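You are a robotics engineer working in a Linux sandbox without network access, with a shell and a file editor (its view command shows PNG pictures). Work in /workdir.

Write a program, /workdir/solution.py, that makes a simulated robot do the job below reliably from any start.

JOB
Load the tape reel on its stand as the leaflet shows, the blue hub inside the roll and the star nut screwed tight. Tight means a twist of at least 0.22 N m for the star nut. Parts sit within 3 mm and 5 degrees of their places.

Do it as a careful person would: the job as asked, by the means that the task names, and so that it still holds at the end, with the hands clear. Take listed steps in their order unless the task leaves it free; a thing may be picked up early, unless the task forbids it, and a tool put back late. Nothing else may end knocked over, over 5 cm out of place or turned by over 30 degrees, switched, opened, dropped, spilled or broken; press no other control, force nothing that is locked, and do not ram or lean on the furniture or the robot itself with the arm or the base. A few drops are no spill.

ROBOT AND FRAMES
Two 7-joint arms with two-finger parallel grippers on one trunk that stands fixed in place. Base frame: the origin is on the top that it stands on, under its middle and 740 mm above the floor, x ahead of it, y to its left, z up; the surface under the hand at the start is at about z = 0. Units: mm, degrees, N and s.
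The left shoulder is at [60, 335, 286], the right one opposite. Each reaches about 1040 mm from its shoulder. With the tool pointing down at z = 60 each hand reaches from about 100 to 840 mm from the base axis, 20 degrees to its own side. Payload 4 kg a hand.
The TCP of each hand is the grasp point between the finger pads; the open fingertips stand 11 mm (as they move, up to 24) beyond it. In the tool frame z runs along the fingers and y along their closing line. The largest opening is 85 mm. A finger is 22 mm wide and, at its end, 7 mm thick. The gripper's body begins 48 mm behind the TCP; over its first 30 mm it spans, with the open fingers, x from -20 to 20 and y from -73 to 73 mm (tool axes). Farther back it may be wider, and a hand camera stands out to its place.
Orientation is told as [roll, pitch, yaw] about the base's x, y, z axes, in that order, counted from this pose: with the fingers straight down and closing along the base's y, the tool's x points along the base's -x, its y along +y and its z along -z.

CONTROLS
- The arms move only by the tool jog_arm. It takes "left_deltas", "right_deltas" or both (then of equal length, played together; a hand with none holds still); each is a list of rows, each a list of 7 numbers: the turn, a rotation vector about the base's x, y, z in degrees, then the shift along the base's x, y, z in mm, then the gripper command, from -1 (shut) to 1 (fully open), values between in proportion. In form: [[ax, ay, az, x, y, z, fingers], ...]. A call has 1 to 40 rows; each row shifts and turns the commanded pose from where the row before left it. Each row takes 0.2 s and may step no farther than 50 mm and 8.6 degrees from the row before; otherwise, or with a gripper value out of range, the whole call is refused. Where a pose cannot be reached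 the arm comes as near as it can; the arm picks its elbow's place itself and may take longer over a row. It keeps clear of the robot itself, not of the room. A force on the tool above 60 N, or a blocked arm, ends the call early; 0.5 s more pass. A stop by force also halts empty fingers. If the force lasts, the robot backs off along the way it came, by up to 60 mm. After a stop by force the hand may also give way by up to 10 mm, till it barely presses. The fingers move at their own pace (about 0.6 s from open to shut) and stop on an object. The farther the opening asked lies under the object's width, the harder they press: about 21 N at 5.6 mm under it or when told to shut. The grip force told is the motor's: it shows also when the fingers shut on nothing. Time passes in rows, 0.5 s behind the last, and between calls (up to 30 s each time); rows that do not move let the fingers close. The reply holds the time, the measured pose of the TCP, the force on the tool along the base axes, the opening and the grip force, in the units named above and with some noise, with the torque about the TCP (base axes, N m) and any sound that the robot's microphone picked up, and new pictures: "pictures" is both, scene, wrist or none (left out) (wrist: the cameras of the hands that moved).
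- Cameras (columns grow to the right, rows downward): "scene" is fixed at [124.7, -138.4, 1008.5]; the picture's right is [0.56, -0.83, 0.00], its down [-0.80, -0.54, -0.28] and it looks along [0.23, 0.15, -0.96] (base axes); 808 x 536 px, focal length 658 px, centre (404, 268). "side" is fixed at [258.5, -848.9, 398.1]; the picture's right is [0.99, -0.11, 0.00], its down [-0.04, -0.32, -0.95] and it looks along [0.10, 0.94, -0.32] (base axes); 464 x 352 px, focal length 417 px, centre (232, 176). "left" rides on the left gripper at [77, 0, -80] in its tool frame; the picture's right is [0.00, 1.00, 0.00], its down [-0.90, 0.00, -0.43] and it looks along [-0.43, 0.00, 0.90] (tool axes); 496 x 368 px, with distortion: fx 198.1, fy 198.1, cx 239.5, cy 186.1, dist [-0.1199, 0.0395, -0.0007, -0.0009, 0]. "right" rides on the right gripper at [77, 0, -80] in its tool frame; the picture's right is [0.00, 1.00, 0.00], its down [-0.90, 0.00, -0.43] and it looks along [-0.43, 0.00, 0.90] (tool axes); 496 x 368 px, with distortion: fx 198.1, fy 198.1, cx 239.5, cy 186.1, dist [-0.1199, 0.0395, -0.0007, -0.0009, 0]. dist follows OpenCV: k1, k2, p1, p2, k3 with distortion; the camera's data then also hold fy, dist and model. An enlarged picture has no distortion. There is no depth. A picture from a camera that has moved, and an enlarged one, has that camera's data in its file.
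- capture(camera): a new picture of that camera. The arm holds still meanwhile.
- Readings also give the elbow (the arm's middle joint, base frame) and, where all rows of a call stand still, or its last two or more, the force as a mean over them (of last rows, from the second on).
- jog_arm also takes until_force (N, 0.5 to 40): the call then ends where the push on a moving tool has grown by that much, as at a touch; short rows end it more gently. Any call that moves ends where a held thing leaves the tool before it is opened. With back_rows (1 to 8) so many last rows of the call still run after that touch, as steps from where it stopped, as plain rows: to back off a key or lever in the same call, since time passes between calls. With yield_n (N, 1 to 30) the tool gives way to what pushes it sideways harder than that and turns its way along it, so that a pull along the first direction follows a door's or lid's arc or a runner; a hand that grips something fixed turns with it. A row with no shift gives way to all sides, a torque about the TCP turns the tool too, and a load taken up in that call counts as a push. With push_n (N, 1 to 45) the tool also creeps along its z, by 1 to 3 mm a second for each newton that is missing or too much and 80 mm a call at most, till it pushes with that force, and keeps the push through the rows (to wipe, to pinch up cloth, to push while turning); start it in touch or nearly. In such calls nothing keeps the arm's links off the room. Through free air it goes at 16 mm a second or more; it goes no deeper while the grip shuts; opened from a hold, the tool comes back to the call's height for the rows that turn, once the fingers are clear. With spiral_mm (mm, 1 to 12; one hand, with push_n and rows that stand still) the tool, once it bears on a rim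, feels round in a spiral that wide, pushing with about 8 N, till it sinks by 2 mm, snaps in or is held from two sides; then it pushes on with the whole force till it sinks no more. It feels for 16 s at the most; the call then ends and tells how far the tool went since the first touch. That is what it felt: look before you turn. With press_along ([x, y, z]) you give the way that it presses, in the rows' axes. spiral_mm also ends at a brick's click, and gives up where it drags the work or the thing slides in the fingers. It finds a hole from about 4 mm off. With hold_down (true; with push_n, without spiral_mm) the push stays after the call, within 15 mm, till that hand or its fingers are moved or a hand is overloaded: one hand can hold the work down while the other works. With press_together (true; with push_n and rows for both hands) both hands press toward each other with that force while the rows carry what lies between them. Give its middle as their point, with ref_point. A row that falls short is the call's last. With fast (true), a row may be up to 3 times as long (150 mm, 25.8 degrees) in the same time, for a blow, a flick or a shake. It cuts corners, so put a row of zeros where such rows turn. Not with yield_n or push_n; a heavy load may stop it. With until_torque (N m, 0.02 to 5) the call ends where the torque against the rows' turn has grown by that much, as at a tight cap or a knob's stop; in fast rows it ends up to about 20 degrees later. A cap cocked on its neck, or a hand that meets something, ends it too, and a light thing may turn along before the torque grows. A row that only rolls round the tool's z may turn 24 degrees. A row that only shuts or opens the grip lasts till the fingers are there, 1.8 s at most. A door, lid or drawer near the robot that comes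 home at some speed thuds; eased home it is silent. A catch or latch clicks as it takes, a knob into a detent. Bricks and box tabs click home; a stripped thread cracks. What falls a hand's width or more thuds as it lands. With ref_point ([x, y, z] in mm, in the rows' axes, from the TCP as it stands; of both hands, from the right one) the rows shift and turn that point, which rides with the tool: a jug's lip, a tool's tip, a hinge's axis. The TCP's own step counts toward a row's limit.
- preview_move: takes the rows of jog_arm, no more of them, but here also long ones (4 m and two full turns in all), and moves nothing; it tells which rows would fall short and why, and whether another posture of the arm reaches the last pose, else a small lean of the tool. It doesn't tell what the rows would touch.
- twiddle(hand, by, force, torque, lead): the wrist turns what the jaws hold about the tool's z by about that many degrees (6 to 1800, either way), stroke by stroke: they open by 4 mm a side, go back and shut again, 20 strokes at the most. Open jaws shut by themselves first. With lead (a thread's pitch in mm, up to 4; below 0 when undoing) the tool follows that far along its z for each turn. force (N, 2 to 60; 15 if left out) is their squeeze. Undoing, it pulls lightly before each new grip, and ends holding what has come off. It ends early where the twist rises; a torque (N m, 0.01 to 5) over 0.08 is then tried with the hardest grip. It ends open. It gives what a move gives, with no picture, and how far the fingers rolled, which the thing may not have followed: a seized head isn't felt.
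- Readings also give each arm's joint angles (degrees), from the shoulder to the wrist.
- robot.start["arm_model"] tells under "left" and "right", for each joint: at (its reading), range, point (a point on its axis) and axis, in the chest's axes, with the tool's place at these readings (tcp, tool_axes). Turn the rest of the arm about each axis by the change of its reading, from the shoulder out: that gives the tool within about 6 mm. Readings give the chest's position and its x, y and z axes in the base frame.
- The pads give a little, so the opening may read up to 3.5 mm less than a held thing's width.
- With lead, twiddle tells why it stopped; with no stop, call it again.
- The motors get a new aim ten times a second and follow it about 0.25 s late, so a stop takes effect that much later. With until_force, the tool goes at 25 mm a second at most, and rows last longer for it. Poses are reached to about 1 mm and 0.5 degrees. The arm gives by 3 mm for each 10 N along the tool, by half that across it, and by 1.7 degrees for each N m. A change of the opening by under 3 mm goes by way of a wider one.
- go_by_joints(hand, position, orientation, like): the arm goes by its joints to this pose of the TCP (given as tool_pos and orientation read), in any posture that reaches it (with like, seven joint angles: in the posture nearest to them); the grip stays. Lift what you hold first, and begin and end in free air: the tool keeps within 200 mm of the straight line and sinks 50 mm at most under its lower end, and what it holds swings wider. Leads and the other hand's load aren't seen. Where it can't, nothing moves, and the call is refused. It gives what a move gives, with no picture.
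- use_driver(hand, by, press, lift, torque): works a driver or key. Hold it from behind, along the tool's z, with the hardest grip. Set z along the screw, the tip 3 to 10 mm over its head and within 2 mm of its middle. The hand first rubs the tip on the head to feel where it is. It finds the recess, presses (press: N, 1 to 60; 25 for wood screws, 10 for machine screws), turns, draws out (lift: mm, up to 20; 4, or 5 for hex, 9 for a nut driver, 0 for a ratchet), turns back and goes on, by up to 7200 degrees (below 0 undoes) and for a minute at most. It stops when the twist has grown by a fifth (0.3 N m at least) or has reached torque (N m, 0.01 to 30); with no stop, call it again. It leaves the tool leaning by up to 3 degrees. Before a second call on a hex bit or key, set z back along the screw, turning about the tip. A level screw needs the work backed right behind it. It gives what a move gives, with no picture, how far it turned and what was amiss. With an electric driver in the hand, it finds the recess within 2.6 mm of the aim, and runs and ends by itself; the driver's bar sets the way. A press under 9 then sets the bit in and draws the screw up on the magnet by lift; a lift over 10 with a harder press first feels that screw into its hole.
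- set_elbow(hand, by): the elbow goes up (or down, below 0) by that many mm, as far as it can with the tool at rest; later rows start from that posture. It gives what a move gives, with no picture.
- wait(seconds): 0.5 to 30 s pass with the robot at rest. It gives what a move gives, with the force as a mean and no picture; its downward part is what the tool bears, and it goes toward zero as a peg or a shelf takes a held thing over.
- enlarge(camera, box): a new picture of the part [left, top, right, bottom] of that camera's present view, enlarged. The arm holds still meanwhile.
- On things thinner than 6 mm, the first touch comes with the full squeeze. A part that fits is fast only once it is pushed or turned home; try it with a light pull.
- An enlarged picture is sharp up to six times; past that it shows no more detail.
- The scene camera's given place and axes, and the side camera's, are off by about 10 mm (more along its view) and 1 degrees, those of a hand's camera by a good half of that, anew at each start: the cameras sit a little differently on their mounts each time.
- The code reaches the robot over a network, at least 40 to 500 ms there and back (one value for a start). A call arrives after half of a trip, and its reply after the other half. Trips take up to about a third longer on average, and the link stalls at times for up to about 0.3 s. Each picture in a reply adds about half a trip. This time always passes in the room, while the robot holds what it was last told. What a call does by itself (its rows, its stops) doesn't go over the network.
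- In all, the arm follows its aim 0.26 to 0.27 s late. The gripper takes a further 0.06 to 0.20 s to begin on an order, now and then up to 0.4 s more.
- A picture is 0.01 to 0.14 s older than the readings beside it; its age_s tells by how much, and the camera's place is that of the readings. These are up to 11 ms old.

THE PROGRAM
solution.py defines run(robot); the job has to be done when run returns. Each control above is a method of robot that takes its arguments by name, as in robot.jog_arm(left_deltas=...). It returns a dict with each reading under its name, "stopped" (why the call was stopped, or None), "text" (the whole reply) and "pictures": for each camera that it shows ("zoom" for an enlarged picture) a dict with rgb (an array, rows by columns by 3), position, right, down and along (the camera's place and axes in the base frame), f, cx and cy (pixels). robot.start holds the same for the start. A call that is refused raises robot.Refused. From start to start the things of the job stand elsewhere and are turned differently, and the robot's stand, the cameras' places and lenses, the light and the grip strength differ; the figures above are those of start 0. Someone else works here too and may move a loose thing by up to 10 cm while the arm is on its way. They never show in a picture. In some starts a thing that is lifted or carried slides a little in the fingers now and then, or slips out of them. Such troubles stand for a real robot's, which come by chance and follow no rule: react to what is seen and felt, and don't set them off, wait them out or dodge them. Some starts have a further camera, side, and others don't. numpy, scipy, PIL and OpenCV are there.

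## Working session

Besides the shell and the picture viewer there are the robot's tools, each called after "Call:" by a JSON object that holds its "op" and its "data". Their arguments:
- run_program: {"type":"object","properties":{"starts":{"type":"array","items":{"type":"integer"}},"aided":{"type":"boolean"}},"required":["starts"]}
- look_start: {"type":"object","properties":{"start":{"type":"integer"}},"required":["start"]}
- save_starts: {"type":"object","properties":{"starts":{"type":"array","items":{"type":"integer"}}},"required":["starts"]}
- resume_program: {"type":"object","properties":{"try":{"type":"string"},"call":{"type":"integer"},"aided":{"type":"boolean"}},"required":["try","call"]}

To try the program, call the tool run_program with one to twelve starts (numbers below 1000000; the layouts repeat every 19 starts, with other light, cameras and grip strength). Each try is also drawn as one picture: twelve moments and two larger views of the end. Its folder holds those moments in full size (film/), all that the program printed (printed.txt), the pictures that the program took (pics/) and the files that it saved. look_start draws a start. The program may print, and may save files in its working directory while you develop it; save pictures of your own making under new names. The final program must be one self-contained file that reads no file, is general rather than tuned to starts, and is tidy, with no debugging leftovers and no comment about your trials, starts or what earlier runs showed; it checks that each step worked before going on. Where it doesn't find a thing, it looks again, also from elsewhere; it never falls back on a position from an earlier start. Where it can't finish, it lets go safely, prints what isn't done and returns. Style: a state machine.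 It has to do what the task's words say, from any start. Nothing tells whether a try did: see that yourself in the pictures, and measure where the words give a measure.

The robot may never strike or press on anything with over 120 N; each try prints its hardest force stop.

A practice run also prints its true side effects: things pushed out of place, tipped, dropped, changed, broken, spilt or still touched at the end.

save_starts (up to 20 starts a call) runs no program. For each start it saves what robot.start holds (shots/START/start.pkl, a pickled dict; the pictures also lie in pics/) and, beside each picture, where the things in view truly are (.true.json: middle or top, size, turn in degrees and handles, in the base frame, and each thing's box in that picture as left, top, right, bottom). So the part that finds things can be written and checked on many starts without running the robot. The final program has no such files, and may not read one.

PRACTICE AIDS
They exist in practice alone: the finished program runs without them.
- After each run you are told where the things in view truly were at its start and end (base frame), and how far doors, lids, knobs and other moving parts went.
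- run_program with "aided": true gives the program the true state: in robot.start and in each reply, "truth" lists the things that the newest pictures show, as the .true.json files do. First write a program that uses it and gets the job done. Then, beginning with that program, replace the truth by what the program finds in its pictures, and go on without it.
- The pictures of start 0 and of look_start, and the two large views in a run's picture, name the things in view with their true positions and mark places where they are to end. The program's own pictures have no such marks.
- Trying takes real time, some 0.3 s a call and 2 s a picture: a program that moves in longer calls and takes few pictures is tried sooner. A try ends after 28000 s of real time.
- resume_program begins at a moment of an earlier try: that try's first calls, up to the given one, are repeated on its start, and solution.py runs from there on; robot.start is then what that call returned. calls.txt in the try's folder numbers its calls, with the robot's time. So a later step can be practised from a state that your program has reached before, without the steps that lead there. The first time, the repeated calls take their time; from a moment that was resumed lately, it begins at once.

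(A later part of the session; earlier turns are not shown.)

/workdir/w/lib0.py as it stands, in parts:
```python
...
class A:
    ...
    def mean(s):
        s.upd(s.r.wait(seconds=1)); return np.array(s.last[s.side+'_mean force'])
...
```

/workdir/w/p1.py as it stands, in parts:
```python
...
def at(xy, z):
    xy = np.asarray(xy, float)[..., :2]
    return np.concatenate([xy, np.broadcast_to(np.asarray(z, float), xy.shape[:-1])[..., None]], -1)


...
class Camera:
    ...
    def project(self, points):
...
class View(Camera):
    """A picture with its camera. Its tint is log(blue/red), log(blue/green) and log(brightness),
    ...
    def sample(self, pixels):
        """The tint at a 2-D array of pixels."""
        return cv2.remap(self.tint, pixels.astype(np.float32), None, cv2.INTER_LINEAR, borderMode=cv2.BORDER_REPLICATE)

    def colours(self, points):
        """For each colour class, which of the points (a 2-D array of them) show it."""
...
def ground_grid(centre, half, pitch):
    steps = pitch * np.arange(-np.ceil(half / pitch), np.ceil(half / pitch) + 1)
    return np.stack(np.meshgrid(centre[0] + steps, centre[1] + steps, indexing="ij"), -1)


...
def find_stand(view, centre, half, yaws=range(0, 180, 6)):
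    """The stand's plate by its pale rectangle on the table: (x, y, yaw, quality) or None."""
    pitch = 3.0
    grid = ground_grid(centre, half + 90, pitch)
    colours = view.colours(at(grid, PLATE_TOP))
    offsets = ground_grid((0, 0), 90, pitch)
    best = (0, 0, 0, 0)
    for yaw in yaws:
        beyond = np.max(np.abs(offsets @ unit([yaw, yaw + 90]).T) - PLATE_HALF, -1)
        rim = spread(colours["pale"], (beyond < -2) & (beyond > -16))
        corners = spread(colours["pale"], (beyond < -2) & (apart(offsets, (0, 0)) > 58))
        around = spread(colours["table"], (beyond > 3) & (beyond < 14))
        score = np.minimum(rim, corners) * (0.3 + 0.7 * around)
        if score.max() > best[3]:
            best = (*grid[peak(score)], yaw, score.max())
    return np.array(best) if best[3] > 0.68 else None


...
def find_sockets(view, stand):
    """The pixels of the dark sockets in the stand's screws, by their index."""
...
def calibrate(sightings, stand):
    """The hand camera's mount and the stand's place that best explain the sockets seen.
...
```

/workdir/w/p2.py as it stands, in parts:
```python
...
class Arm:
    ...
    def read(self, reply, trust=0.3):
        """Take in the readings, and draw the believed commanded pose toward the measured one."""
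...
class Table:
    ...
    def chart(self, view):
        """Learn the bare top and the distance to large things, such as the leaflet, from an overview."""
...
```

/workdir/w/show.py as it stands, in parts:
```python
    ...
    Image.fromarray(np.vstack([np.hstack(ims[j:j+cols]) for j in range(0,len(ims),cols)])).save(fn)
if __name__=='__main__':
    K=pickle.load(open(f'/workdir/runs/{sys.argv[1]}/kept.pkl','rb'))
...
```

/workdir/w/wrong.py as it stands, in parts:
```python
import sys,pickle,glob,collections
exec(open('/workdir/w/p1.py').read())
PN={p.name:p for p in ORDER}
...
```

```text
[328 709s] twist 1817.0 [ 0.   -0.04 -0.1 ] stopped in row 3 (left hand): the torque grew by the amount asked; the commanded pose is now the measured one 43.1 192.5
[332 714s] == VERIFY star nut
[334 715s] verify [ 0.22  0.07  0.    0.    0.   11.65] 0.97 [([332.0, 190.0, 101.0], -168.0, 0)] free [-0.07 -0.05 -0.1  -0.46  0.9  11.65]
[334 715s] == FINISH star nut
The reel is loaded and the star nut is tight.

start 18: the program ran to its end; ended at 664 s after 302 calls; force stops 0; side effects: none; picture: runs/017_start18/film.png
truly, at the start (base frame, mm): cork brake ring middle [567.0, 118.0, 5.0], turned 15.0 degrees; grey flange middle [887.0, 31.0, 8.0], turned 118.0 degrees; fresh tape roll middle [600.0, -91.0, 10.0], turned 178.0 degrees; blue core hub middle [696.0, 27.0, 17.0], turned 171.0 degrees; white flange middle [245.0, 64.0, 8.0], turned -38.0 degrees; thrust collar middle [320.0, -105.0, 6.0], turned 115.0 degrees; star nut middle [475.0, 197.0, 11.0], turned -25.0 degrees; leaflet middle [453.0, -281.0, 133.0], turned -179.0 degrees
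truly, at the end (base frame, mm): cork brake ring middle [540.0, 18.0, 35.0], turned 6.0 degrees; grey flange middle [540.0, 18.0, 48.0], turned 118.0 degrees; fresh tape roll middle [540.0, 18.0, 53.0], turned 178.0 degrees; blue core hub middle [540.0, 18.0, 60.0], turned 171.0 degrees; white flange middle [539.0, 18.0, 71.0], turned -38.0 degrees; thrust collar middle [540.0, 18.0, 85.0], turned 114.0 degrees; star nut middle [540.0, 18.0, 101.0], turned 7.0 degrees; leaflet middle [453.0, -281.0, 133.0], turned -179.0 degrees
 star nut
[261 445s] twiddle None [539.81  16.87 128.92] 206.6 86.5 64.1 120.0 2 [352.6 232.1 572.3] [([540.0, 18.0, 110.0], -93.0, 0)]
[263 458s] twiddle None [539.71  17.37 129.02] 206.6 86.9 64.5 120.0 2 [349.5 228.8 574.4] [([540.0, 18.0, 109.0], 148.0, 0)]
[265 471s] twiddle None [539.71  17.47 128.32] 206.6 86.2 64.5 120.0 2 [352.3 227.8 573.6] [([540.0, 18.0, 108.0], 27.0, 0)]
[267 484s] twiddle None [539.61  17.37 127.92] 206.6 86.79999999999998 64.2 120.0 2 [347.5 226.  575.3] [([540.0, 18.0, 108.0], -93.0, 0)]
[269 497s] twiddle None [540.11  17.57 127.62] 206.6 86.69999999999999 64.5 120.0 2 [346.3 227.  576.5] [([540.0, 18.0, 107.0], 147.0, 0)]
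[271 510s] twiddle None [539.51  16.47 127.22] 206.6 86.7 64.5 120.0 2 [345.  221.7 576.8] [([540.0, 18.0, 107.0], 27.0, 0)]
[273 524s] twiddle None [539.81  17.17 127.22] 206.6 86.5 64.0 120.0 2 [346.7 221.2 574.5] [([540.0, 18.0, 106.0], -93.0, 0)]
[275 537s] twiddle None [539.81  17.87 127.42] 206.6 86.7 64.6 120.0 2 [345.9 224.3 574.3] [([540.0, 18.0, 105.0], 147.0, 0)]
[277 550s] twiddle None [539.61  17.47 126.32] 206.6 86.6 64.6 120.0 2 [346.3 221.4 578. ] [([540.0, 18.0, 105.0], 27.0, 0)]
[279 563s] twiddle None [539.81  16.67 125.42] 206.6 86.4 64.3 120.0 2 [344.7 223.3 573.5] [([540.0, 18.0, 104.0], -93.0, 0)]
[281 576s] twiddle None [539.71  17.17 125.02] 206.6 86.9 64.6 120.0 2 [349.4 221.4 574.3] [([540.0, 18.0, 104.0], 147.0, 0)]
[283 590s] twiddle None [539.61  16.97 124.72] 206.6 86.5 64.6 120.0 2 [346.1 220.6 573.6] [([540.0, 18.0, 103.0], 27.0, 0)]
[285 603s] twiddle None [539.81  18.27 124.32] 206.6 86.4 63.9 120.0 2 [348.8 225.  573.9] [([540.0, 18.0, 103.0], -93.0, 0)]
[287 616s] twiddle None [539.81  18.27 124.32] 206.6 86.5 64.4 120.0 2 [345.3 222.7 575.9] [([540.0, 18.0, 102.0], 146.0, 0)]
[289 629s] twiddle None [539.71  17.67 124.72] 206.6 86.6 64.4 120.0 2 [348.5 223.9 575.2] [([540.0, 18.0, 101.0], 27.0, 0)]
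[291 647s] twiddle the twist at the wrist rose to the torque asked for [539.81  17.37 125.72] 206.6 187.9 64.1 16.0 2 [307.2 164.6 581.5] [([540.0, 18.0, 101.0], 7.0, 0)]
[293 650s] twist 1816.0 [-0.04  0.01  0.  ] stopped in row 3 (left hand): the torque grew by the amount asked; the commanded pose is now the measured one 43.2 187.5
[297 655s] == VERIFY star nut
[299 656s] verify [ 0.68 -0.05  0.    0.    0.    4.64] 0.97 [([540.0, 18.0, 101.0], 7.0, 0)] free [ 0.05 -0.16 -1.01 -0.18  0.44  4.64]
[299 656s] == FINISH star nut
The reel is loaded and the star nut is tight.
```

```bash
cd /workdir; ls runs/017_start3/pics | head -40; python - <<'E'
from PIL import Image
import glob
ims=[]
for k in (3,5,7):
    fs=sorted(glob.glob(f'/workdir/runs/017_start{k}/pics/*zoom*.png'))[5:10]
    ims+=[Image.open(f).resize((396,294)) for f in fs]
W=Image.new('RGB',(396*5,294*3))
for i,m in enumerate(ims): W.paste(m,(396*(i%5),294*(i//5)))
W.save('/workdir/w/t.png')
E
```

```text
000_left.json
000_left.png
000_right.json
000_right.png
000_scene.json
000_scene.png
000_side.json
000_side.png
007_scene.json
007_scene.png
011_zoom.json
011_zoom.png
013_zoom.json
013_zoom.png
016_zoom.json
016_zoom.png
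018_zoom.json
018_zoom.png
021_zoom.json
021_zoom.png
032_zoom.json
032_zoom.png
034_zoom.json
034_zoom.png
036_zoom.json
036_zoom.png
039_zoom.json
039_zoom.png
041_zoom.json
041_zoom.png
048_scene.json
048_scene.png
052_zoom.json
052_zoom.png
054_zoom.json
054_zoom.png
056_zoom.json
056_zoom.png
059_zoom.json
059_zoom.png
```

View /workdir/w/t.png

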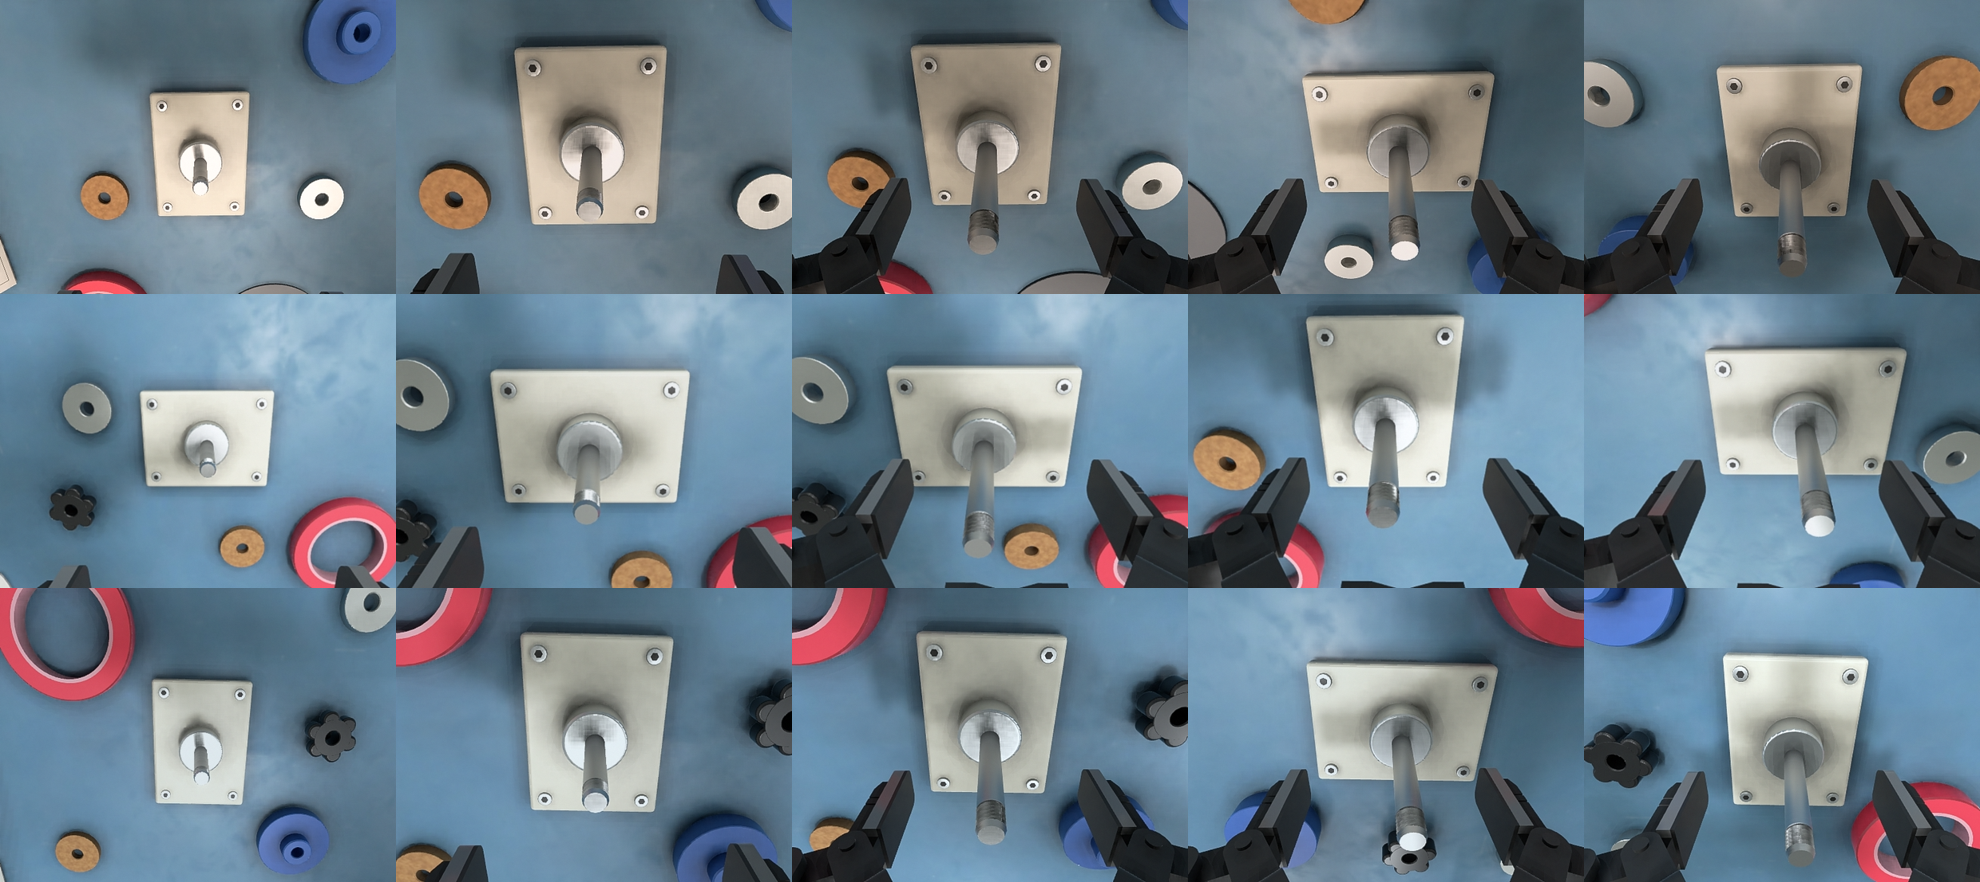

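```bash
cd /workdir; cat runs/017_start3/pics/032_zoom.json; cat > w/cal.py <<'E'
import sys,pickle,glob,json
exec(open('/workdir/w/p1.py').read())
from PIL import Image
np.set_printoptions(precision=2,suppress=True,linewidth=250)
def load(f):
    d=json.load(open(f.replace('.png','.json'))); d['rgb']=np.array(Image.open(f).convert('RGB')); return d
if __name__=='__main__':
  for k,st in ((3,(331.57,90.52,88.95)),(5,(460.21,-17.75,-.17)),(7,(331.44,90.57,91.77))):
    stand=np.array(st)
    for f in sorted(glob.glob(f'/workdir/runs/017_start{k}/pics/*zoom*.png'))[5:10]:
        v=View(load(f),gap=85)
        seen=find_stand(v,stand,60,stand[2]+np.arange(-6,7,3))
        g=ground_grid(stand,40,3); c=v.colours(at(g,12))
        print(k,seen,seen is not None and len(find_sockets(v,seen)),np.median(v.sample(v.project(at(g,12))).reshape(-1,3),0),c['pale'].mean())
E
python w/cal.py
```

```text
{"position": [330.4, 15.0, 329.7], "right": [-0.9999, 0.0165, 0.0001], "down": [0.015, 0.9048, 0.4254], "along": [0.0069, 0.4254, -0.905], "f": 435.0, "cx": 247.2, "cy": 282.2, "age_s": 0.036}3 [328.57  96.52  88.95   0.99] 4 [-0.46 -0.19  0.47] 0.960761
3 [328.57  93.52  91.95   0.83] 4 [-0.46 -0.2   0.33] 0.94411415
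3 [331.57  93.52  91.95   0.72] 4 [-0.48 -0.22  0.18] 0.93935794
3 None False [-0.49 -0.21  0.35] 0.9774079
3 None False [-0.54 -0.23  0.12] 0.93935794
5 [451.21 -23.75  -0.17   0.97] 4 [-0.49 -0.2   0.35] 0.96432817
5 [454.21 -26.75   2.83   0.79] 4 [-0.5  -0.21  0.21] 0.9334126
5 None False [-0.5  -0.21  0.14] 0.9096314
5 None False [-0.46 -0.19  0.1 ] 0.9036861
5 None False [-0.45 -0.19  0.05] 0.8787158
7 [328.44  96.57  91.77   0.99] 4 [-0.45 -0.19  0.46] 0.96432817
7 [328.44  93.57  91.77   0.82] 4 [-0.45 -0.2   0.33] 0.9571938
7 None False [-0.48 -0.22  0.19] 0.91200954
7 None False [-0.45 -0.2   0.2 ] 0.9500595
7 None False [-0.53 -0.23  0.13] 0.9155767
```

```bash
cd /workdir; python - <<'E'
s=open('w/p1.py').read()
s=s.replace('''    """The stand's plate by its pale rectangle on the table: (x, y, yaw, quality) or None."""''','''    """The likeliest place of the stand's plate, a pale rectangle on the table: (x, y, yaw, quality)."""''')
s=s.replace("    return np.array(best) if best[3] > 0.68 else None","    return np.array(best)")
open('w/p1.py','w').write(s)
E
cat > w/cal2.py <<'E'
exec(open('/workdir/w/cal.py').read().split("if __name__")[0])
import re
for d in sorted(glob.glob('/workdir/runs/01[67]_*')):
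    m=re.search(r'calibrated right \[.*?\] \[(.*?)\]',open(d+'/printed.txt').read()); st=np.array(m.group(1).split(),float)
    fs=sorted(glob.glob(d+'/pics/*zoom*.png'))
    for part in (fs[:5],fs[5:10]):
        stand=st.copy(); S=[]; q=[]
        for f in part:
            v=View(load(f),gap=85)
            seen=find_stand(v,stand,60,stand[2]+np.arange(-6,7,3)); stand=stand if S else seen
            S.append((v,find_sockets(v,seen))); q.append(seen[3])
        mount,fit,mis=calibrate(S,stand)
        print(d[-8:],np.array(q),[len(s) for v,s in S],mount,fit,round(mis,2))
E
python w/cal2.py
```

```text
6_start1 [1.   0.97 0.84 0.95 0.84] [4, 4, 4, 4, 4] [ 5.31  0.39 -0.84 -0.08  0.09  0.41] [331.48 190.37  89.7 ] 0.11
6_start1 [0.99 0.98 0.98 0.87 0.96] [4, 4, 4, 4, 4] [-0.68  0.55 -1.42  0.23 -0.12  0.12] [331.46 190.46  89.96] 0.13
_start18 [0.9  0.89 0.79 0.89 0.84] [4, 4, 4, 4, 4] [3.48 3.82 2.59 0.13 0.   0.26] [539.75  17.39  -0.14] 0.1
_start18 [0.91 0.87 0.81 0.89 0.77] [4, 4, 4, 4, 4] [ 0.05 -7.75  2.71  0.21  0.03  0.43] [539.45  17.27  -0.82] 0.11
6_start2 [0.98 0.95 0.89 0.95 0.88] [4, 4, 4, 4, 4] [-1.16  4.28  4.87  0.25  0.28 -0.61] [460.18 -17.35  -0.11] 0.09
6_start2 [0.98 0.95 0.88 0.98 0.84] [4, 4, 4, 4, 4] [-2.37 -3.79 -1.14  0.04  0.35 -0.4 ] [460.13 -17.13   0.08] 0.1
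6_start8 [1.   0.95 0.88 0.93 0.88] [4, 4, 4, 4, 4] [ 3.56 -5.6  -3.31  0.12 -0.54 -0.27] [332.07  90.53  89.42] 0.13
6_start8 [0.96 0.9  0.92 0.83 0.9 ] [4, 4, 4, 4, 3] [ 4.14 -5.23  8.47 -0.36 -0.07  0.74] [332.19  90.68  89.38] 0.1
_start10 [0.88 0.88 0.71 0.91 0.65] [4, 4, 4, 4, 4] [-8.34  0.94 -5.37 -0.2   0.38 -0.02] [539.34  17.98   0.1 ] 0.14
_start10 [0.88 0.83 0.79 0.87 0.79] [4, 4, 4, 4, 4] [-2.86 -5.5   5.19  0.8  -0.23 -0.2 ] [539.26  17.92   0.19] 0.14
_start11 [0.99 0.96 0.88 0.92 0.85] [4, 4, 4, 4, 4] [-4.86  2.15  5.55  0.37 -0.14 -0.71] [331.92  90.75  90.77] 0.16
_start11 [1.   0.98 0.98 0.82 0.93] [4, 4, 4, 4, 4] [-3.44 -5.89 -2.63  0.43 -0.71  1.14] [331.89  90.82  89.09] 0.08
_start12 [0.98 0.95 0.74 0.83 0.74] [4, 4, 4, 4, 4] [ 2.61  0.45 -5.94 -0.25 -0.67  0.67] [460.6  -18.64  -0.28] 0.06
_start12 [0.99 0.95 0.86 0.95 0.88] [4, 4, 4, 4, 4] [ 3.73  4.5  -0.34 -0.13 -0.11 -0.08] [460.58 -18.68  -0.2 ] 0.08
_start13 [0.98 0.96 0.87 0.95 0.88] [4, 4, 4, 4, 4] [ 0.71 -1.48 -2.03 -0.15 -0.5  -0.52] [331.81  90.73  90.27] 0.12
_start13 [0.98 0.96 0.96 0.85 0.91] [4, 4, 4, 4, 4] [ 7.02 -1.38  4.03  0.14 -0.31 -0.17] [331.93  90.52  90.04] 0.1
_start14 [0.9  0.84 0.78 0.86 0.84] [4, 4, 4, 4, 4] [-0.21  2.12  7.09  0.1  -0.3   0.14] [331.42 189.51  90.17] 0.16
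_start14 [0.95 0.91 0.9  0.65 0.77] [4, 4, 4, 4, 4] [ 8.95  1.09 -1.05 -0.99 -0.21  0.01] [331.36 189.62  89.83] 0.13
_start18 [0.9  0.89 0.79 0.89 0.84] [4, 4, 4, 4, 4] [ 4.22  3.9   2.73  0.12 -0.23  0.85] [539.69  17.4   -0.77] 0.1
_start18 [0.91 0.87 0.8  0.89 0.78] [4, 4, 4, 4, 4] [ 1.45 -7.86  2.73  0.21 -0.41  1.46] [539.27  17.24  -1.93] 0.15
7_start3 [0.98 0.93 0.83 0.94 0.83] [4, 4, 4, 4, 4] [ 8.8   2.46  6.85  0.04 -0.75  0.88] [331.57  90.52  88.96] 0.12
7_start3 [0.99 0.83 0.72 0.58 0.62] [4, 4, 4, 4, 4] [ -1.4   -0.34 -13.29   0.5   -0.09  -1.02] [331.82  90.67  90.91] 0.1
7_start4 [0.97 0.94 0.86 0.92 0.88] [4, 4, 4, 4, 4] [ 3.91  3.32  0.29 -0.11 -0.44  0.99] [331.38  89.95  89.02] 0.13
7_start4 [1.   0.98 0.89 0.8  0.93] [4, 4, 4, 4, 4] [ 0.14 -1.63 -5.15  0.46 -0.4   0.46] [331.17  89.76  88.75] 0.13
7_start5 [0.95 0.92 0.8  0.88 0.78] [4, 4, 4, 4, 4] [-2.55 -2.77  9.14  0.33 -0.94 -0.04] [460.21 -17.73  -0.13] 0.11
7_start5 [0.97 0.79 0.6  0.6  0.6 ] [4, 4, 4, 4, 4] [-5.79  6.75 -7.    0.07  0.07 -1.71] [460.38 -17.41   1.77] 0.12
7_start6 [0.94 0.91 0.78 0.81 0.73] [4, 4, 4, 4, 4] [ 4.66  1.54 15.41 -0.31 -0.12  0.64] [460.69 -17.62  -0.56] 0.15
7_start6 [0.98 0.94 0.87 0.94 0.84] [4, 4, 4, 4, 4] [-2.6  -0.23  7.27 -0.05  0.66 -0.82] [460.78 -17.61   0.69] 0.09
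7_start7 [1.   0.97 0.71 0.92 0.71] [4, 4, 4, 4, 4] [-5.31 -1.31 -5.94 -0.07  0.21 -1.74] [331.44  90.57  91.78] 0.13
7_start7 [0.99 0.82 0.63 0.57 0.58] [4, 4, 4, 4, 4] [ -3.53  -2.39 -14.29   0.06   0.09   0.56] [331.48  90.64  89.92] 0.12
7_start9 [0.96 0.94 0.87 0.92 0.88] [4, 4, 4, 4, 4] [ 3.78  1.24 -3.09  0.16 -0.23 -0.38] [282.53 139.41  89.9 ] 0.17
7_start9 [0.99 0.96 0.95 0.85 0.93] [4, 4, 4, 4, 4] [-0.08 -5.16  3.09  0.    0.26  0.86] [282.3  139.18  88.99] 0.1
```

```bash
cd /workdir; ls runs/017_start9/pics/*.png | tr '\n' ' '; head -8 runs/017_start9/printed.txt | cut -c1-300; python - <<'E'
from PIL import Image
import glob
fs=[f for f in sorted(glob.glob('/workdir/runs/017_start9/pics/*.png')) if 'zoom' not in f][4:]
W=Image.new('RGB',(1800,1100))
W.paste(Image.open(fs[0]),(0,0)); W.paste(Image.open('/workdir/runs/017_start9/chart.png'),(820,0))
hs=[f for f in fs if 'left' in f][1:4]
for i,f in enumerate(hs): W.paste(Image.open(f),(500*i,560))
W.crop((0,0,1500,930)).save('/workdir/w/t.png')
E
```

```text
runs/017_start9/pics/000_left.png runs/017_start9/pics/000_right.png runs/017_start9/pics/000_scene.png runs/017_start9/pics/000_side.png runs/017_start9/pics/007_scene.png runs/017_start9/pics/012_zoom.png runs/017_start9/pics/015_zoom.png runs/017_start9/pics/017_zoom.png runs/017_start9/pics/020_zoom.png runs/017_start9/pics/022_zoom.png runs/017_start9/pics/033_zoom.png runs/017_start9/pics/036_zoom.png runs/017_start9/pics/038_zoom.png runs/017_start9/pics/041_zoom.png runs/017_start9/pics/043_zoom.png runs/017_start9/pics/048_left.png runs/017_start9/pics/049_zoom.png runs/017_start9/pics/054_zoom.png runs/017_start9/pics/060_zoom.png runs/017_start9/pics/072_left.png runs/017_start9/pics/073_zoom.png runs/017_start9/pics/078_zoom.png runs/017_start9/pics/084_zoom.png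 runs/017_start9/pics/090_zoom.png runs/017_start9/pics/103_zoom.png runs/017_start9/pics/105_left.png runs/017_start9/pics/108_left.png runs/017_start9/pics/110_left.png runs/017_start9/pics/115_scene.png runs/017_start9/pics/121_right.png runs/017_start9/pics/123_right.png runs/017_start9/pics/127_right.png runs/017_start9/pics/129_right.png runs/017_start9/pics/130_zoom.png [0 0s] == SURVEY cork ring
[6 26s] elbow [ 215.1 -183.3  646. ]
[7 27s]    -> [ 191.2 -178.   654.8]
[18 44s] calibrated right [ 3.76  1.24 -3.09  0.16 -0.22 -0.39] [282.53 139.4   89.91] 0.18 [ 0.55 -0.52  0.15] [0.15 0.15 0.14]
[19 46s] elbow [ 274.8 -175.8  611.5]
[20 48s]    -> [ 193.8 -161.8  650.2]
[34 76s] calibrated left [-0.07 -5.16  3.1   0.    0.25  0.87] [282.3  139.18  88.98] 0.1 [ 0.33 -0.6   0.31] [0.07 0.14 0.16]
[34 76s] places {'white ': array([ 318., -284.]), 'tape r': array([384., 295.]), 'blue h': array([399., 157.]), 'cork r': array([188., 225.]), 'star n': array([284.,  -9.]), 'thrust': array([376., -61.])}
```

View /workdir/w/t.png

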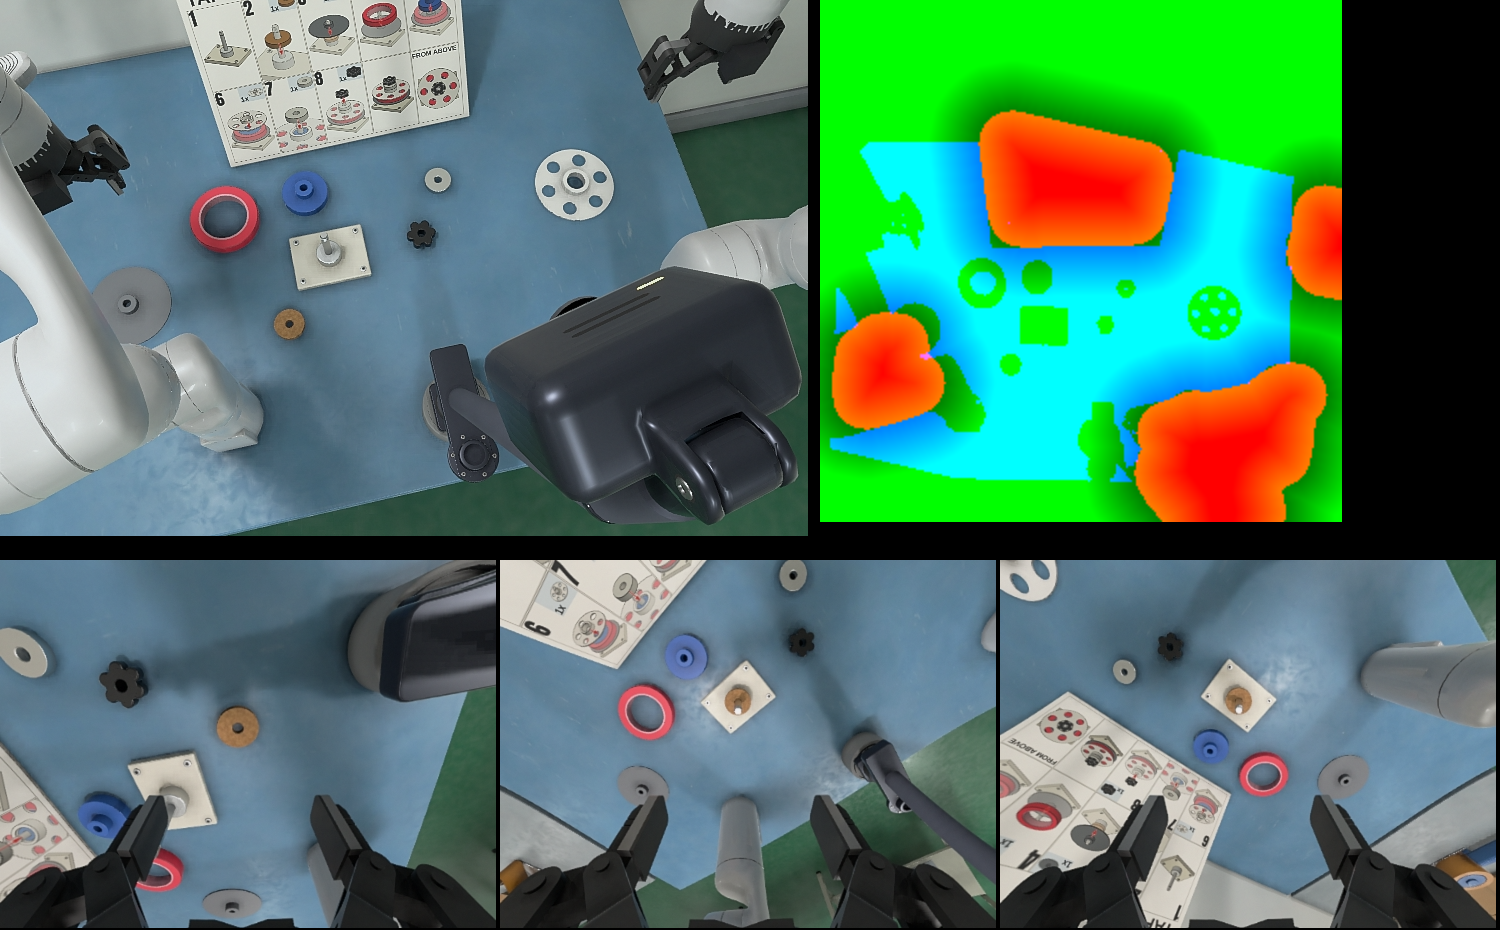

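```bash
cd /workdir; ls runs/017_start10 runs/017_start10/film; sed -n '232,248p' runs/017_start10/calls.txt | cut -c1-700; grep -h -B3 'SCREW' runs/01[67]*/printed.txt | cut -c1-200 | grep -v -e SCREW -e '^--'
```

```text
runs/017_start10:
calls.txt
chart.png
film
film.png
kept.pkl
pics
printed.txt
solution.py

runs/017_start10/film:
00_0s.png
01_29s.png
02_59s.png
03_91s.png
04_119s.png
05_153s.png
06_184s.png
07_232s.png
08_290s.png
09_365s.png
10_452s.png
11_508s.png
232 399.9 s jog_arm
233 401.0 s jog_arm
234 403.1 s jog_arm
235 406.0 s jog_arm
236 406.2 s enlarge
237 407.7 s jog_arm
238 408.6 s jog_arm
239 409.5 s jog_arm
240 410.4 s jog_arm
241 412.4 s jog_arm
242 420.4 s twiddle
243 425.3 s jog_arm
244 428.1 s twiddle
245 429.0 s jog_arm
246 435.7 s jog_arm
247 437.3 s jog_arm
248 439.0 s jog_arm
[261 407s] hold steady [-0.36  0.03  0.    0.    0.    0.  ] 0.87 slid [ 1.2  -0.1  -1.23  0.01 -2.8   0.18] 0.93 [([332.0, 191.0, 120.0], 3.0, 1)] [332.07 190.86 109.01]
[263 409s] at entry [-0.37 -0.19  3.71]
[264 412s] stop stopped in row 8 (right hand): touch [331.03 191.16 129.06] [-0.3  0.9 -0.3] [0.01 0.05 0.  ] 43.8
[253 451s] hold steady [ 0.46 -0.05  0.    0.    0.    0.  ] 0.8 slid [ 1.21 -0.15 -0.28 -0.94 -2.4   0.17] 0.87 [([460.0, -18.0, 120.0], 38.0, 1)] [460.2  -17.27 109.3 ]
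[254 453s] at entry [0.34 0.11 3.7 ]
[255 455s] stop stopped in row 6 (right hand): touch [460.21 -17.19 129.98] [-0.2  0.   0.2] [ 0.02 -0.1   0.02] 43.9
[262 551s] hold steady [ 0.2  -0.29  0.    0.    0.    0.  ] 0.74 slid [ 0.86  0.34 -0.12  1.96 -1.65  1.02] 0.9 [([332.0, 90.0, 120.0], -162.0, 2)] [331.91  91.49 109.29]
[263 553s] at entry [-0.5  -0.06  4.33]
[264 556s] stop stopped in row 7 (left hand): touch [332.53  90.9  131.33] [ 0.6 -0.7  0.7] [0.01 0.04 0.01] 43.0
[236 406s] hold steady [0.19 0.02 0.   0.   0.   0.  ] 0.97 slid [ 1.64  0.08 -0.85  0.2  -2.47 -0.74] 1.0 [([540.0, 18.0, 120.0], 27.0, 0)] [539.4   17.73 109.4 ]
[240 410s] at entry [-0.31  0.31  4.3 ]
[241 412s] stop stopped in row 6 (left hand): touch [539.49  17.83 129.16] [ 0.2 -0.3 -0.7] [ 0.06  0.19 -0.03] 43.0
[284 547s] hold steady [ 0.72 -0.26  0.    0.    0.    0.  ] 0.84 slid [ 0.91 -0.33  0.09 -0.63 -1.5  -1.05] 0.83 [([460.0, -18.0, 120.0], -101.0, 2)] [460.38 -18.65 109.5 ]
[287 551s] at entry [0.44 0.45 4.3 ]
[288 554s] stop stopped in row 9 (left hand): touch [460.92 -18.65 129.35] [-0.9 -0.2  2. ] [-0.09 -0.01 -0.02] 43.6
[326 543s] hold steady [0.21 0.12 0.   0.   0.   0.  ] 0.85 slid [ 1.19  0.56 -0.41  1.56 -2.2  -0.34] 0.9 [([332.0, 90.0, 120.0], 18.0, 1)] [332.84  90.33 109.2 ]
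[332 549s] at entry [-0.48 -0.6   4.3 ]
[333 551s] stop stopped in row 6 (left hand): touch [332.85  90.71 130.44] [-0.3  0.4 -3.1] [-0.07 -0.02 -0.03] 42.5
[291 490s] hold steady [0.08 0.24 0.   0.   0.   0.  ] 0.97 slid [ 1.45 -0.09 -0.79 -0.77 -2.76 -1.45] 1.0 [([333.0, 190.0, 120.0], -147.0, 1)] [332.83 190.13 109.4 ]
[294 494s] at entry [0.04 0.32 3.5 ]
[295 496s] stop stopped in row 8 (left hand): touch [331.57 189.74 129.9 ] [ 1.  -1.4  0.4] [-0.01 -0.02  0.  ] 42.9
[257 432s] hold steady [-0.14  0.16  0.    0.    0.    0.  ] 0.94 slid [ 1.68 -0.04 -1.28 -0.32 -2.57 -0.54] 0.98 [([539.0, 18.0, 119.0], 28.0, 1)] [537.94  17.24 108.7 ]
[259 434s] at entry [0.56 0.01 4.3 ]
[260 437s] stop stopped in row 8 (left hand): touch [540.21  17.67 129.72] [-0.3 -0.3 -0.3] [-0.05 -0.01  0.03] 43.2
[239 377s] hold steady [ 0.03 -0.12  0.    0.    0.    0.  ] 0.97 slid [ 1.34 -0.24 -1.11 -0.27 -2.15 -0.15] 0.98 [([332.0, 90.0, 120.0], 118.0, 0)] [331.44  90.34 109.3 ]
[240 378s] at entry [-0.56  0.21  3.5 ]
[241 380s] stop stopped in row 8 (right hand): touch [331.33  90.14 130.51] [-1.5 -0.7 -0.1] [ 0.02 -0.02  0.06] 43.3
[244 448s] hold steady [ 0.33 -0.07  0.    0.    0.    0.  ] 0.29 slid [ 0.71  0.01 -5.72 -0.37 -1.22  0.48] 0.78 [([459.0, -18.0, 114.0], -161.0, 0)] [460.17 -17.72 109.5 ]
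[245 450s] at entry [-0.19  0.08  4.17]
[246 452s] stop stopped in row 7 (left hand): touch [461.1  -17.79 135.09] [-0.1 -0.6  0.2] [-0.02  0.06 -0.04] 42.6
```

```bash
cd /workdir; grep -h -e '^[a-z_]*: ' -e LOST -e sound runs/01[67]*/printed.txt | grep -v survey | cut -c1-200; grep -v -e twiddle -e plan runs/017_start13/printed.txt | cut -c1-200 | sed -n '8,200p' | grep -v '== '
```

```text
grasp: the grey flange is no longer where it was
find: the grey flange isn't seen anywhere
grasp: the cork ring is no longer where it was
grasp: the thrust collar is no longer where it was
screw: the star nut isn't tight
find: the star nut isn't seen anywhere
grasp: the thrust collar is no longer where it was
grasp: the thrust collar is no longer where it was
grasp: the thrust collar is no longer where it was
grasp: the thrust collar is no longer where it was
grasp: the thrust collar is no longer where it was
grasp: the thrust collar is no longer where it was
grasp: the cork ring is no longer where it was
seat: the grey flange doesn't go down to its seat
[135 258s]    sound thud
carry: the grey flange is no longer between the fingers
[135 258s] LOST at [219.73 -20.04 110.7 ] 0.0
[140 263s] LOST truth [([220.0, -21.0, 8.0], -82.0, 0)]
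grasp: the white flange is no longer where it was
seat: the thrust collar doesn't go down to its seat
carry: the right arm fell short of [399.   7.  34.]
set_down: the right arm fell short of [420. -10.  28.]
carry: the right arm was stopped: stopped in row 7 (right hand): the held thing left the tool; the commanded pose is now the measured one
[80 177s] LOST at [311.25 -10.91 108.9 ] 0.2
[85 183s] LOST truth [([313.0, -16.0, 8.0], -34.0, 0)]
find: the grey flange isn't seen anywhere
[36 90s] found [236.91  26.97   0.     0.     0.     0.  ] 0.98 [([237.0, 26.0, 5.0], 84.0, 0)]
[37 92s] elbow [201.3 248.5 676.5]
[38 94s]    -> [184.8 240.  679.7]
[41 98s] low [236.76  27.07   0.     0.     0.     0.  ] 0.98 [([237.0, 26.0, 5.0], 84.0, 0)]
[46 103s] grip [ -0.04   0.26 -23.74   0.    -0.   -55.03] 0.99 48.1
[49 108s] hold steady [ 0.24 -0.01  0.    0.    0.    0.  ] 0.98 slid [ 0.85 -0.01 -0.71  0.4  -0.65  0.  ] 0.98 [([332.0, 90.0, 114.0], 84.0, 0)] [331.62  91.02 108.3 ]
[52 111s] at entry [-0.17  0.39  4.6 ]
[55 120s] stop stopped in row 8 (left hand): touch [332.45  90.61  53.34] [-0.4  0.5  0.5] [0.03 0.03 0.02] 46.4
[55 120s] bears at 29.6 [0.43 0.39] [-0.4  0.5  0.5] [0.03 0.03 0.02]
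[61 127s] verify [-0.03 -0.17  0.    0.    0.    0.  ] 0.95 [([332.0, 90.0, 35.0], 71.0, 0)] free [ 0.57  0.5  -1.19  8.92 -7.81  0.  ]
[64 132s] found [187.48 293.88   0.     0.     0.     0.  ] 0.99 [([188.0, 293.0, 8.0], -89.0, 0)]
[68 139s] low [187.9  293.71   0.     0.     0.     0.  ] 0.87 [([188.0, 293.0, 8.0], -89.0, 0)]
[74 146s] grip [ -10.67    0.28  -29.8     0.     26.   -162.94] 0.76 29.2
[74 146s] spot [340. 410.]
[78 153s] stop stopped in row 9 (left hand): touch [343.75 409.01  31.34] [0.1 0.3 0.1] [ 0.07  0.03 -0.02] 29.2
[78 153s] set down at -0.10621128404863
[85 161s] found [340.18 410.29   0.     0.     0.     0.  ] 0.98 [([340.0, 409.0, 8.0], -89.0, 0)]
[89 168s] low [340.2 410.1   0.    0.    0.    0. ] 0.97 [([340.0, 409.0, 8.0], -89.0, 0)]
[94 174s] grip [  -0.51    0.16  -28.65    0.     -0.   -195.42] 0.92 28.7
[99 182s] hold steady [ 0.24 -0.18  0.    0.    0.    0.  ] 0.74 slid [-0.07 -0.1   0.86  0.78  0.38  0.  ] 0.88 [([331.0, 90.0, 117.0], -90.0, 0)] [331.4   90.41 108.8 ]
[101 184s] at entry [-0.58 -0.08  3.65]
[103 191s] stop stopped in row 13 (left hand): touch [331.85  90.61  75.44] [-0.3  1.3  0.9] [ 0.03 -0.01  0.01] 28.7
[103 191s] bears at 47.65017294894668 [0.22 0.11] [-0.3  1.3  0.9] [ 0.03 -0.01  0.01]
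[105 198s] stop stopped in row 1 (left hand): touch [331.15  90.31  75.24] [0.4 0.1 1. ] [-0.02 -0.08  0.  ] 28.7
[105 198s] bears at 47.45200790287083 [-0.35 -0.11] [0.4 0.1 1. ] [-0.02 -0.08  0.  ]
[107 206s] stop stopped in row 1 (left hand): touch [331.35  90.71  75.44] [0.  0.  0.4] [-0.01 -0.01  0.  ] 28.7
[107 206s] bears at 47.651290870717375 [-0.2   0.28] [0.  0.  0.4] [-0.01 -0.01  0.  ]
[110 215s] stop stopped in row 5 (left hand): touch [331.75  90.41  75.34] [-2.1  1.2  1.4] [0.   0.02 0.01] 28.7
[110 215s] bears at 47.55065850171622 [ 0.15 -0.03] [-2.1  1.2  1.4] [0.   0.02 0.01]
[112 218s] stop stopped in row 5 (left hand): touch [331.85  90.41  75.34] [-1.   1.5  0.8] [ 0.03  0.02 -0.01] 28.7
[112 218s] bears at 47.55129087071737 [ 0.3  -0.02] [-1.   1.5  0.8] [ 0.03  0.02 -0.01]
[114 221s] stop stopped in row 7 (left hand): touch [331.75  90.31  75.34] [-1.7 -0.4  0. ] [0.01 0.02 0.02] 28.7
[114 221s] bears at 47.55129087071738 [ 0.2  -0.12] [-1.7 -0.4  0. ] [0.01 0.02 0.02]
seat: the grey flange doesn't go down to its seat
[115 225s] spot [220. -20.]
[118 234s] stop stopped in row 27 (left hand): touch [219.75 -20.09  35.24] [ 0.3 -0.1  0.7] [-0.01 -0.03  0.01] 28.7
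[118 234s] set down at 7.451290870717376
[125 244s] found [219.87 -19.99   0.     0.     0.     0.  ] 0.99 [([220.0, -20.0, 8.0], -90.0, 0)]
[129 250s] low [219.71 -19.7    0.     0.     0.     0.  ] 0.97 [([220.0, -20.0, 8.0], -90.0, 0)]
[134 256s] grip [   0.8     0.21  -28.94    0.     -0.   -114.37] 0.91 29.8
[135 258s]    sound thud
carry: the grey flange is no longer between the fingers
[135 258s] LOST at [219.73 -20.04 110.7 ] 0.0
[140 263s] LOST truth [([220.0, -21.0, 8.0], -82.0, 0)]
[143 264s] found [219.96 -20.19   0.     0.     0.     0.  ] 0.99 [([220.0, -21.0, 8.0], -82.0, 0)]
[147 271s] low [219.69 -20.22   0.     0.     0.     0.  ] 0.97 [([220.0, -21.0, 8.0], -82.0, 0)]
[153 277s] grip [  -0.47    0.37  -28.94    0.     -0.   -114.37] 0.91 29.4
[156 282s] hold steady [-0.23 -0.07  0.    0.    0.    0.  ] 0.87 slid [-0.25 -0.08  0.03  0.1  -0.18  0.  ] 0.86 [([332.0, 90.0, 117.0], -81.0, 0)] [331.6   90.39 108.9 ]
[157 284s] at entry [-0.09 -0.54  3.6 ]
[158 287s] stop stopped in row 10 (left hand): touch [332.15  90.61 128.04] [-1.   1.6  0.6] [0.02 0.01 0.03] 29.4
[158 287s] mouth [ 0.21 -0.74 -1.4 ]
[159 294s] circled None [ 0.06 -0.24 -4.2 ] [-2.6  1.9  0.8]
[162 300s] stop stopped in row 9 (left hand): touch [331.95  91.31  69.34] [-1.   1.  -0.6] [ 0.06 -0.01  0.  ] 29.4
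[162 300s] bears at 40.39886846084339 [0.13 0.07] [-1.   1.  -0.6] [ 0.06 -0.01  0.  ]
[168 306s] verify [ 0.23 -0.09  0.    0.    0.    0.  ] 0.98 [([332.0, 90.0, 48.0], -82.0, 0)] free [ 0.11 -0.04 -0.45  0.49 -0.23  0.  ]
[171 310s] found [407.53 276.64   0.     0.     0.     0.  ] 0.99 [([408.0, 276.0, 10.0], 179.0, 0)]
[175 316s] low [407.06 276.67   0.     0.     0.     0.  ] 0.99 [([408.0, 276.0, 10.0], 179.0, 0)]
[181 323s] grip [   0.15    0.12  -24.84    0.     -0.   -170.79] 0.99 53.4
[186 330s] hold steady [-0.18  0.16  0.    0.    0.    0.  ] 0.98 slid [ 0.19  0.1  -0.21 -0.06 -0.75  0.  ] 1.0 [([332.0, 90.0, 120.0], 179.0, 0)] [331.09  90.36 110.3 ]
[190 336s] at entry [0.25 0.01 4.  ]
[191 339s] stop stopped in row 13 (left hand): touch [331.85  90.71  67.74] [0.4 0.3 0.2] [-0.02  0.02 -0.05] 53.4
[191 339s] bears at 42.90031155105851 [-0.05 -0.09] [0.4 0.3 0.2] [-0.02  0.02 -0.05]
[197 346s] verify [0.04 0.06 0.   0.   0.   0.  ] 0.99 [([332.0, 90.0, 53.0], 179.0, 0)] free [-0.15  0.13 -0.45  0.09  0.08  0.  ]
[200 349s] found [343.73 -50.82   0.     0.     0.     0.  ] 0.99 [([344.0, -51.0, 17.0], 88.0, 0)]
[204 355s] low [343.69 -50.76   0.     0.     0.     0.  ] 0.98 [([344.0, -51.0, 17.0], 88.0, 0)]
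[209 361s] grip [   0.73    0.05  -46.95    0.     -0.   -126.47] 0.96 29.7
[212 366s] hold steady [-0.    0.17  0.    0.    0.    0.  ] 0.99 slid [-0.24  0.26  0.15  0.13  0.31  0.  ] 0.97 [([332.0, 91.0, 127.0], 88.0, 0)] [331.63  91.43 109.6 ]
[215 369s] at entry [-0.13  0.62  4.9 ]
[218 377s] stop stopped in row 8 (left hand): touch [332.75  89.61  89.84] [ 0.3 -0.4  1. ] [ 0.01 -0.01  0.  ] 29.7
[218 377s] bears at 42.900012517237926 [ 0.16 -0.39] [ 0.3 -0.4  1. ] [ 0.01 -0.01  0.  ]
[224 383s] verify [ 0.11 -0.47  0.    0.    0.    0.  ] 0.82 [([332.0, 90.0, 60.0], 87.0, 0)] free [ 0.5  -0.9   2.19  0.18  0.03  0.  ]
[231 399s] found [ 300.02 -217.93    0.      0.      0.     49.6 ] 1.0 [([300.0, -218.0, 8.0], -131.0, 0)]
[235 405s] low [ 300.37 -217.92    0.      0.      0.     49.63] 1.0 [([300.0, -218.0, 8.0], -131.0, 0)]
[240 412s] grip [  -0.39    0.35  -27.51    0.      2.   -156.08] 0.94 43.5
[245 420s] hold steady [-0.11 -0.13  0.    0.    0.    0.  ] 0.91 slid [-0.13 -0.13  0.07 -0.17 -0.32  0.12] 0.91 [([332.0, 90.0, 116.0], -131.0, 0)] [331.71  90.12 108.1 ]
[247 423s] at entry [0.   0.24 4.6 ]
[250 430s] stop stopped in row 10 (right hand): touch [332.48  91.49  90.4 ] [-0.7 -0.4 -0.1] [0.   0.   0.01] 43.5
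[250 430s] bears at 62.895240807307935 [0.34 0.36] [-0.7 -0.4 -0.1] [0.   0.   0.01]
[256 436s] verify [ 0.31  0.4   0.    0.    0.   49.48] 0.99 [([333.0, 91.0, 71.0], -131.0, 0)] free [ 0.31  0.4   0.    0.03  0.15 49.48]
[259 439s] found [473.6   90.33   0.     0.     0.     0.  ] 1.0 [([474.0, 90.0, 6.0], -161.0, 0)]
[263 446s] low [473.91  90.24   0.     0.     0.     0.  ] 1.0 [([474.0, 90.0, 6.0], -161.0, 0)]
[268 451s] grip [   0.32    0.13  -24.2     0.     -0.   -225.67] 0.93 44.2
[273 458s] hold steady [0.24 0.03 0.   0.   0.   0.  ] 0.9 slid [-1.14  0.08  1.51  0.2   1.27  0.  ] 0.96 [([332.0, 90.0, 117.0], -161.0, 0)] [331.13  89.97 110.4 ]
[275 460s] at entry [-0.54  0.05  4.5 ]
[278 467s] stop stopped in row 11 (right hand): touch [331.68  90.99 103.1 ] [-0.1 -0.5 -0.1] [0.02 0.04 0.01] 44.2
[278 467s] bears at 78.89900271805361 [-0.33 -0.22] [-0.1 -0.5 -0.1] [0.02 0.04 0.01]
[284 473s] verify [-0.2  -0.06  0.    0.    0.    0.  ] 0.99 [([332.0, 90.0, 85.0], -161.0, 0)] free [0.14 0.51 1.23 1.47 0.25 0.  ]
[291 487s] found [191.17 112.68   0.     0.     0.    15.21] 0.97 [([191.0, 113.0, 11.0], -164.0, 0)]
[295 494s] low [191.25 112.79   0.     0.     0.    15.52] 0.99 [([191.0, 113.0, 11.0], -164.0, 0)]
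[300 500s] grip [  -1.28    0.45  -31.03    0.      4.   -120.45] 0.99 43.6
[300 500s] spot [200.  80.]
[304 506s] stop stopped in row 7 (left hand): touch [201.85  79.91  31.04] [-1.   0.5  0. ] [0.03 0.04 0.  ] 43.6
[304 506s] set down at -0.000664427684966995
[311 518s] found [200.32  80.74   0.     0.     0.    14.91] 0.97 [([201.0, 80.0, 11.0], -165.0, 0)]
[312 520s] elbow [256.7 313.5 654.3]
[313 522s]    -> [168.7 284.  692.6]
[316 526s] low [200.49  80.83   0.     0.     0.    15.04] 0.98 [([201.0, 80.0, 11.0], -165.0, 0)]
[321 532s] grip [  0.67  -0.11 -30.64   0.    -0.     0.66] 0.92 42.5
[326 543s] hold steady [0.21 0.12 0.   0.   0.   0.  ] 0.85 slid [ 1.19  0.56 -0.41  1.56 -2.2  -0.34] 0.9 [([332.0, 90.0, 120.0], 18.0, 1)] [332.84  90.33 109.2 ]
[332 549s] at entry [-0.48 -0.6   4.3 ]
[333 551s] stop stopped in row 6 (left hand): touch [332.85  90.71 130.44] [-0.3  0.4 -3.1] [-0.07 -0.02 -0.03] 42.5
[368 776s] twist 1936.0 [0.01 0.01 0.03] stopped in row 4 (left hand): the torque grew by the amount asked; the commanded pose is now the measured one 43.6 176.2
[374 782s] verify [ 0.2  -0.03  0.    0.    0.   55.07] 0.92 [([332.0, 90.0, 101.0], -125.0, 0)] free [-0.14  0.09 -0.26  0.31  0.84 55.07]
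The reel is loaded and the star nut is tight.
```

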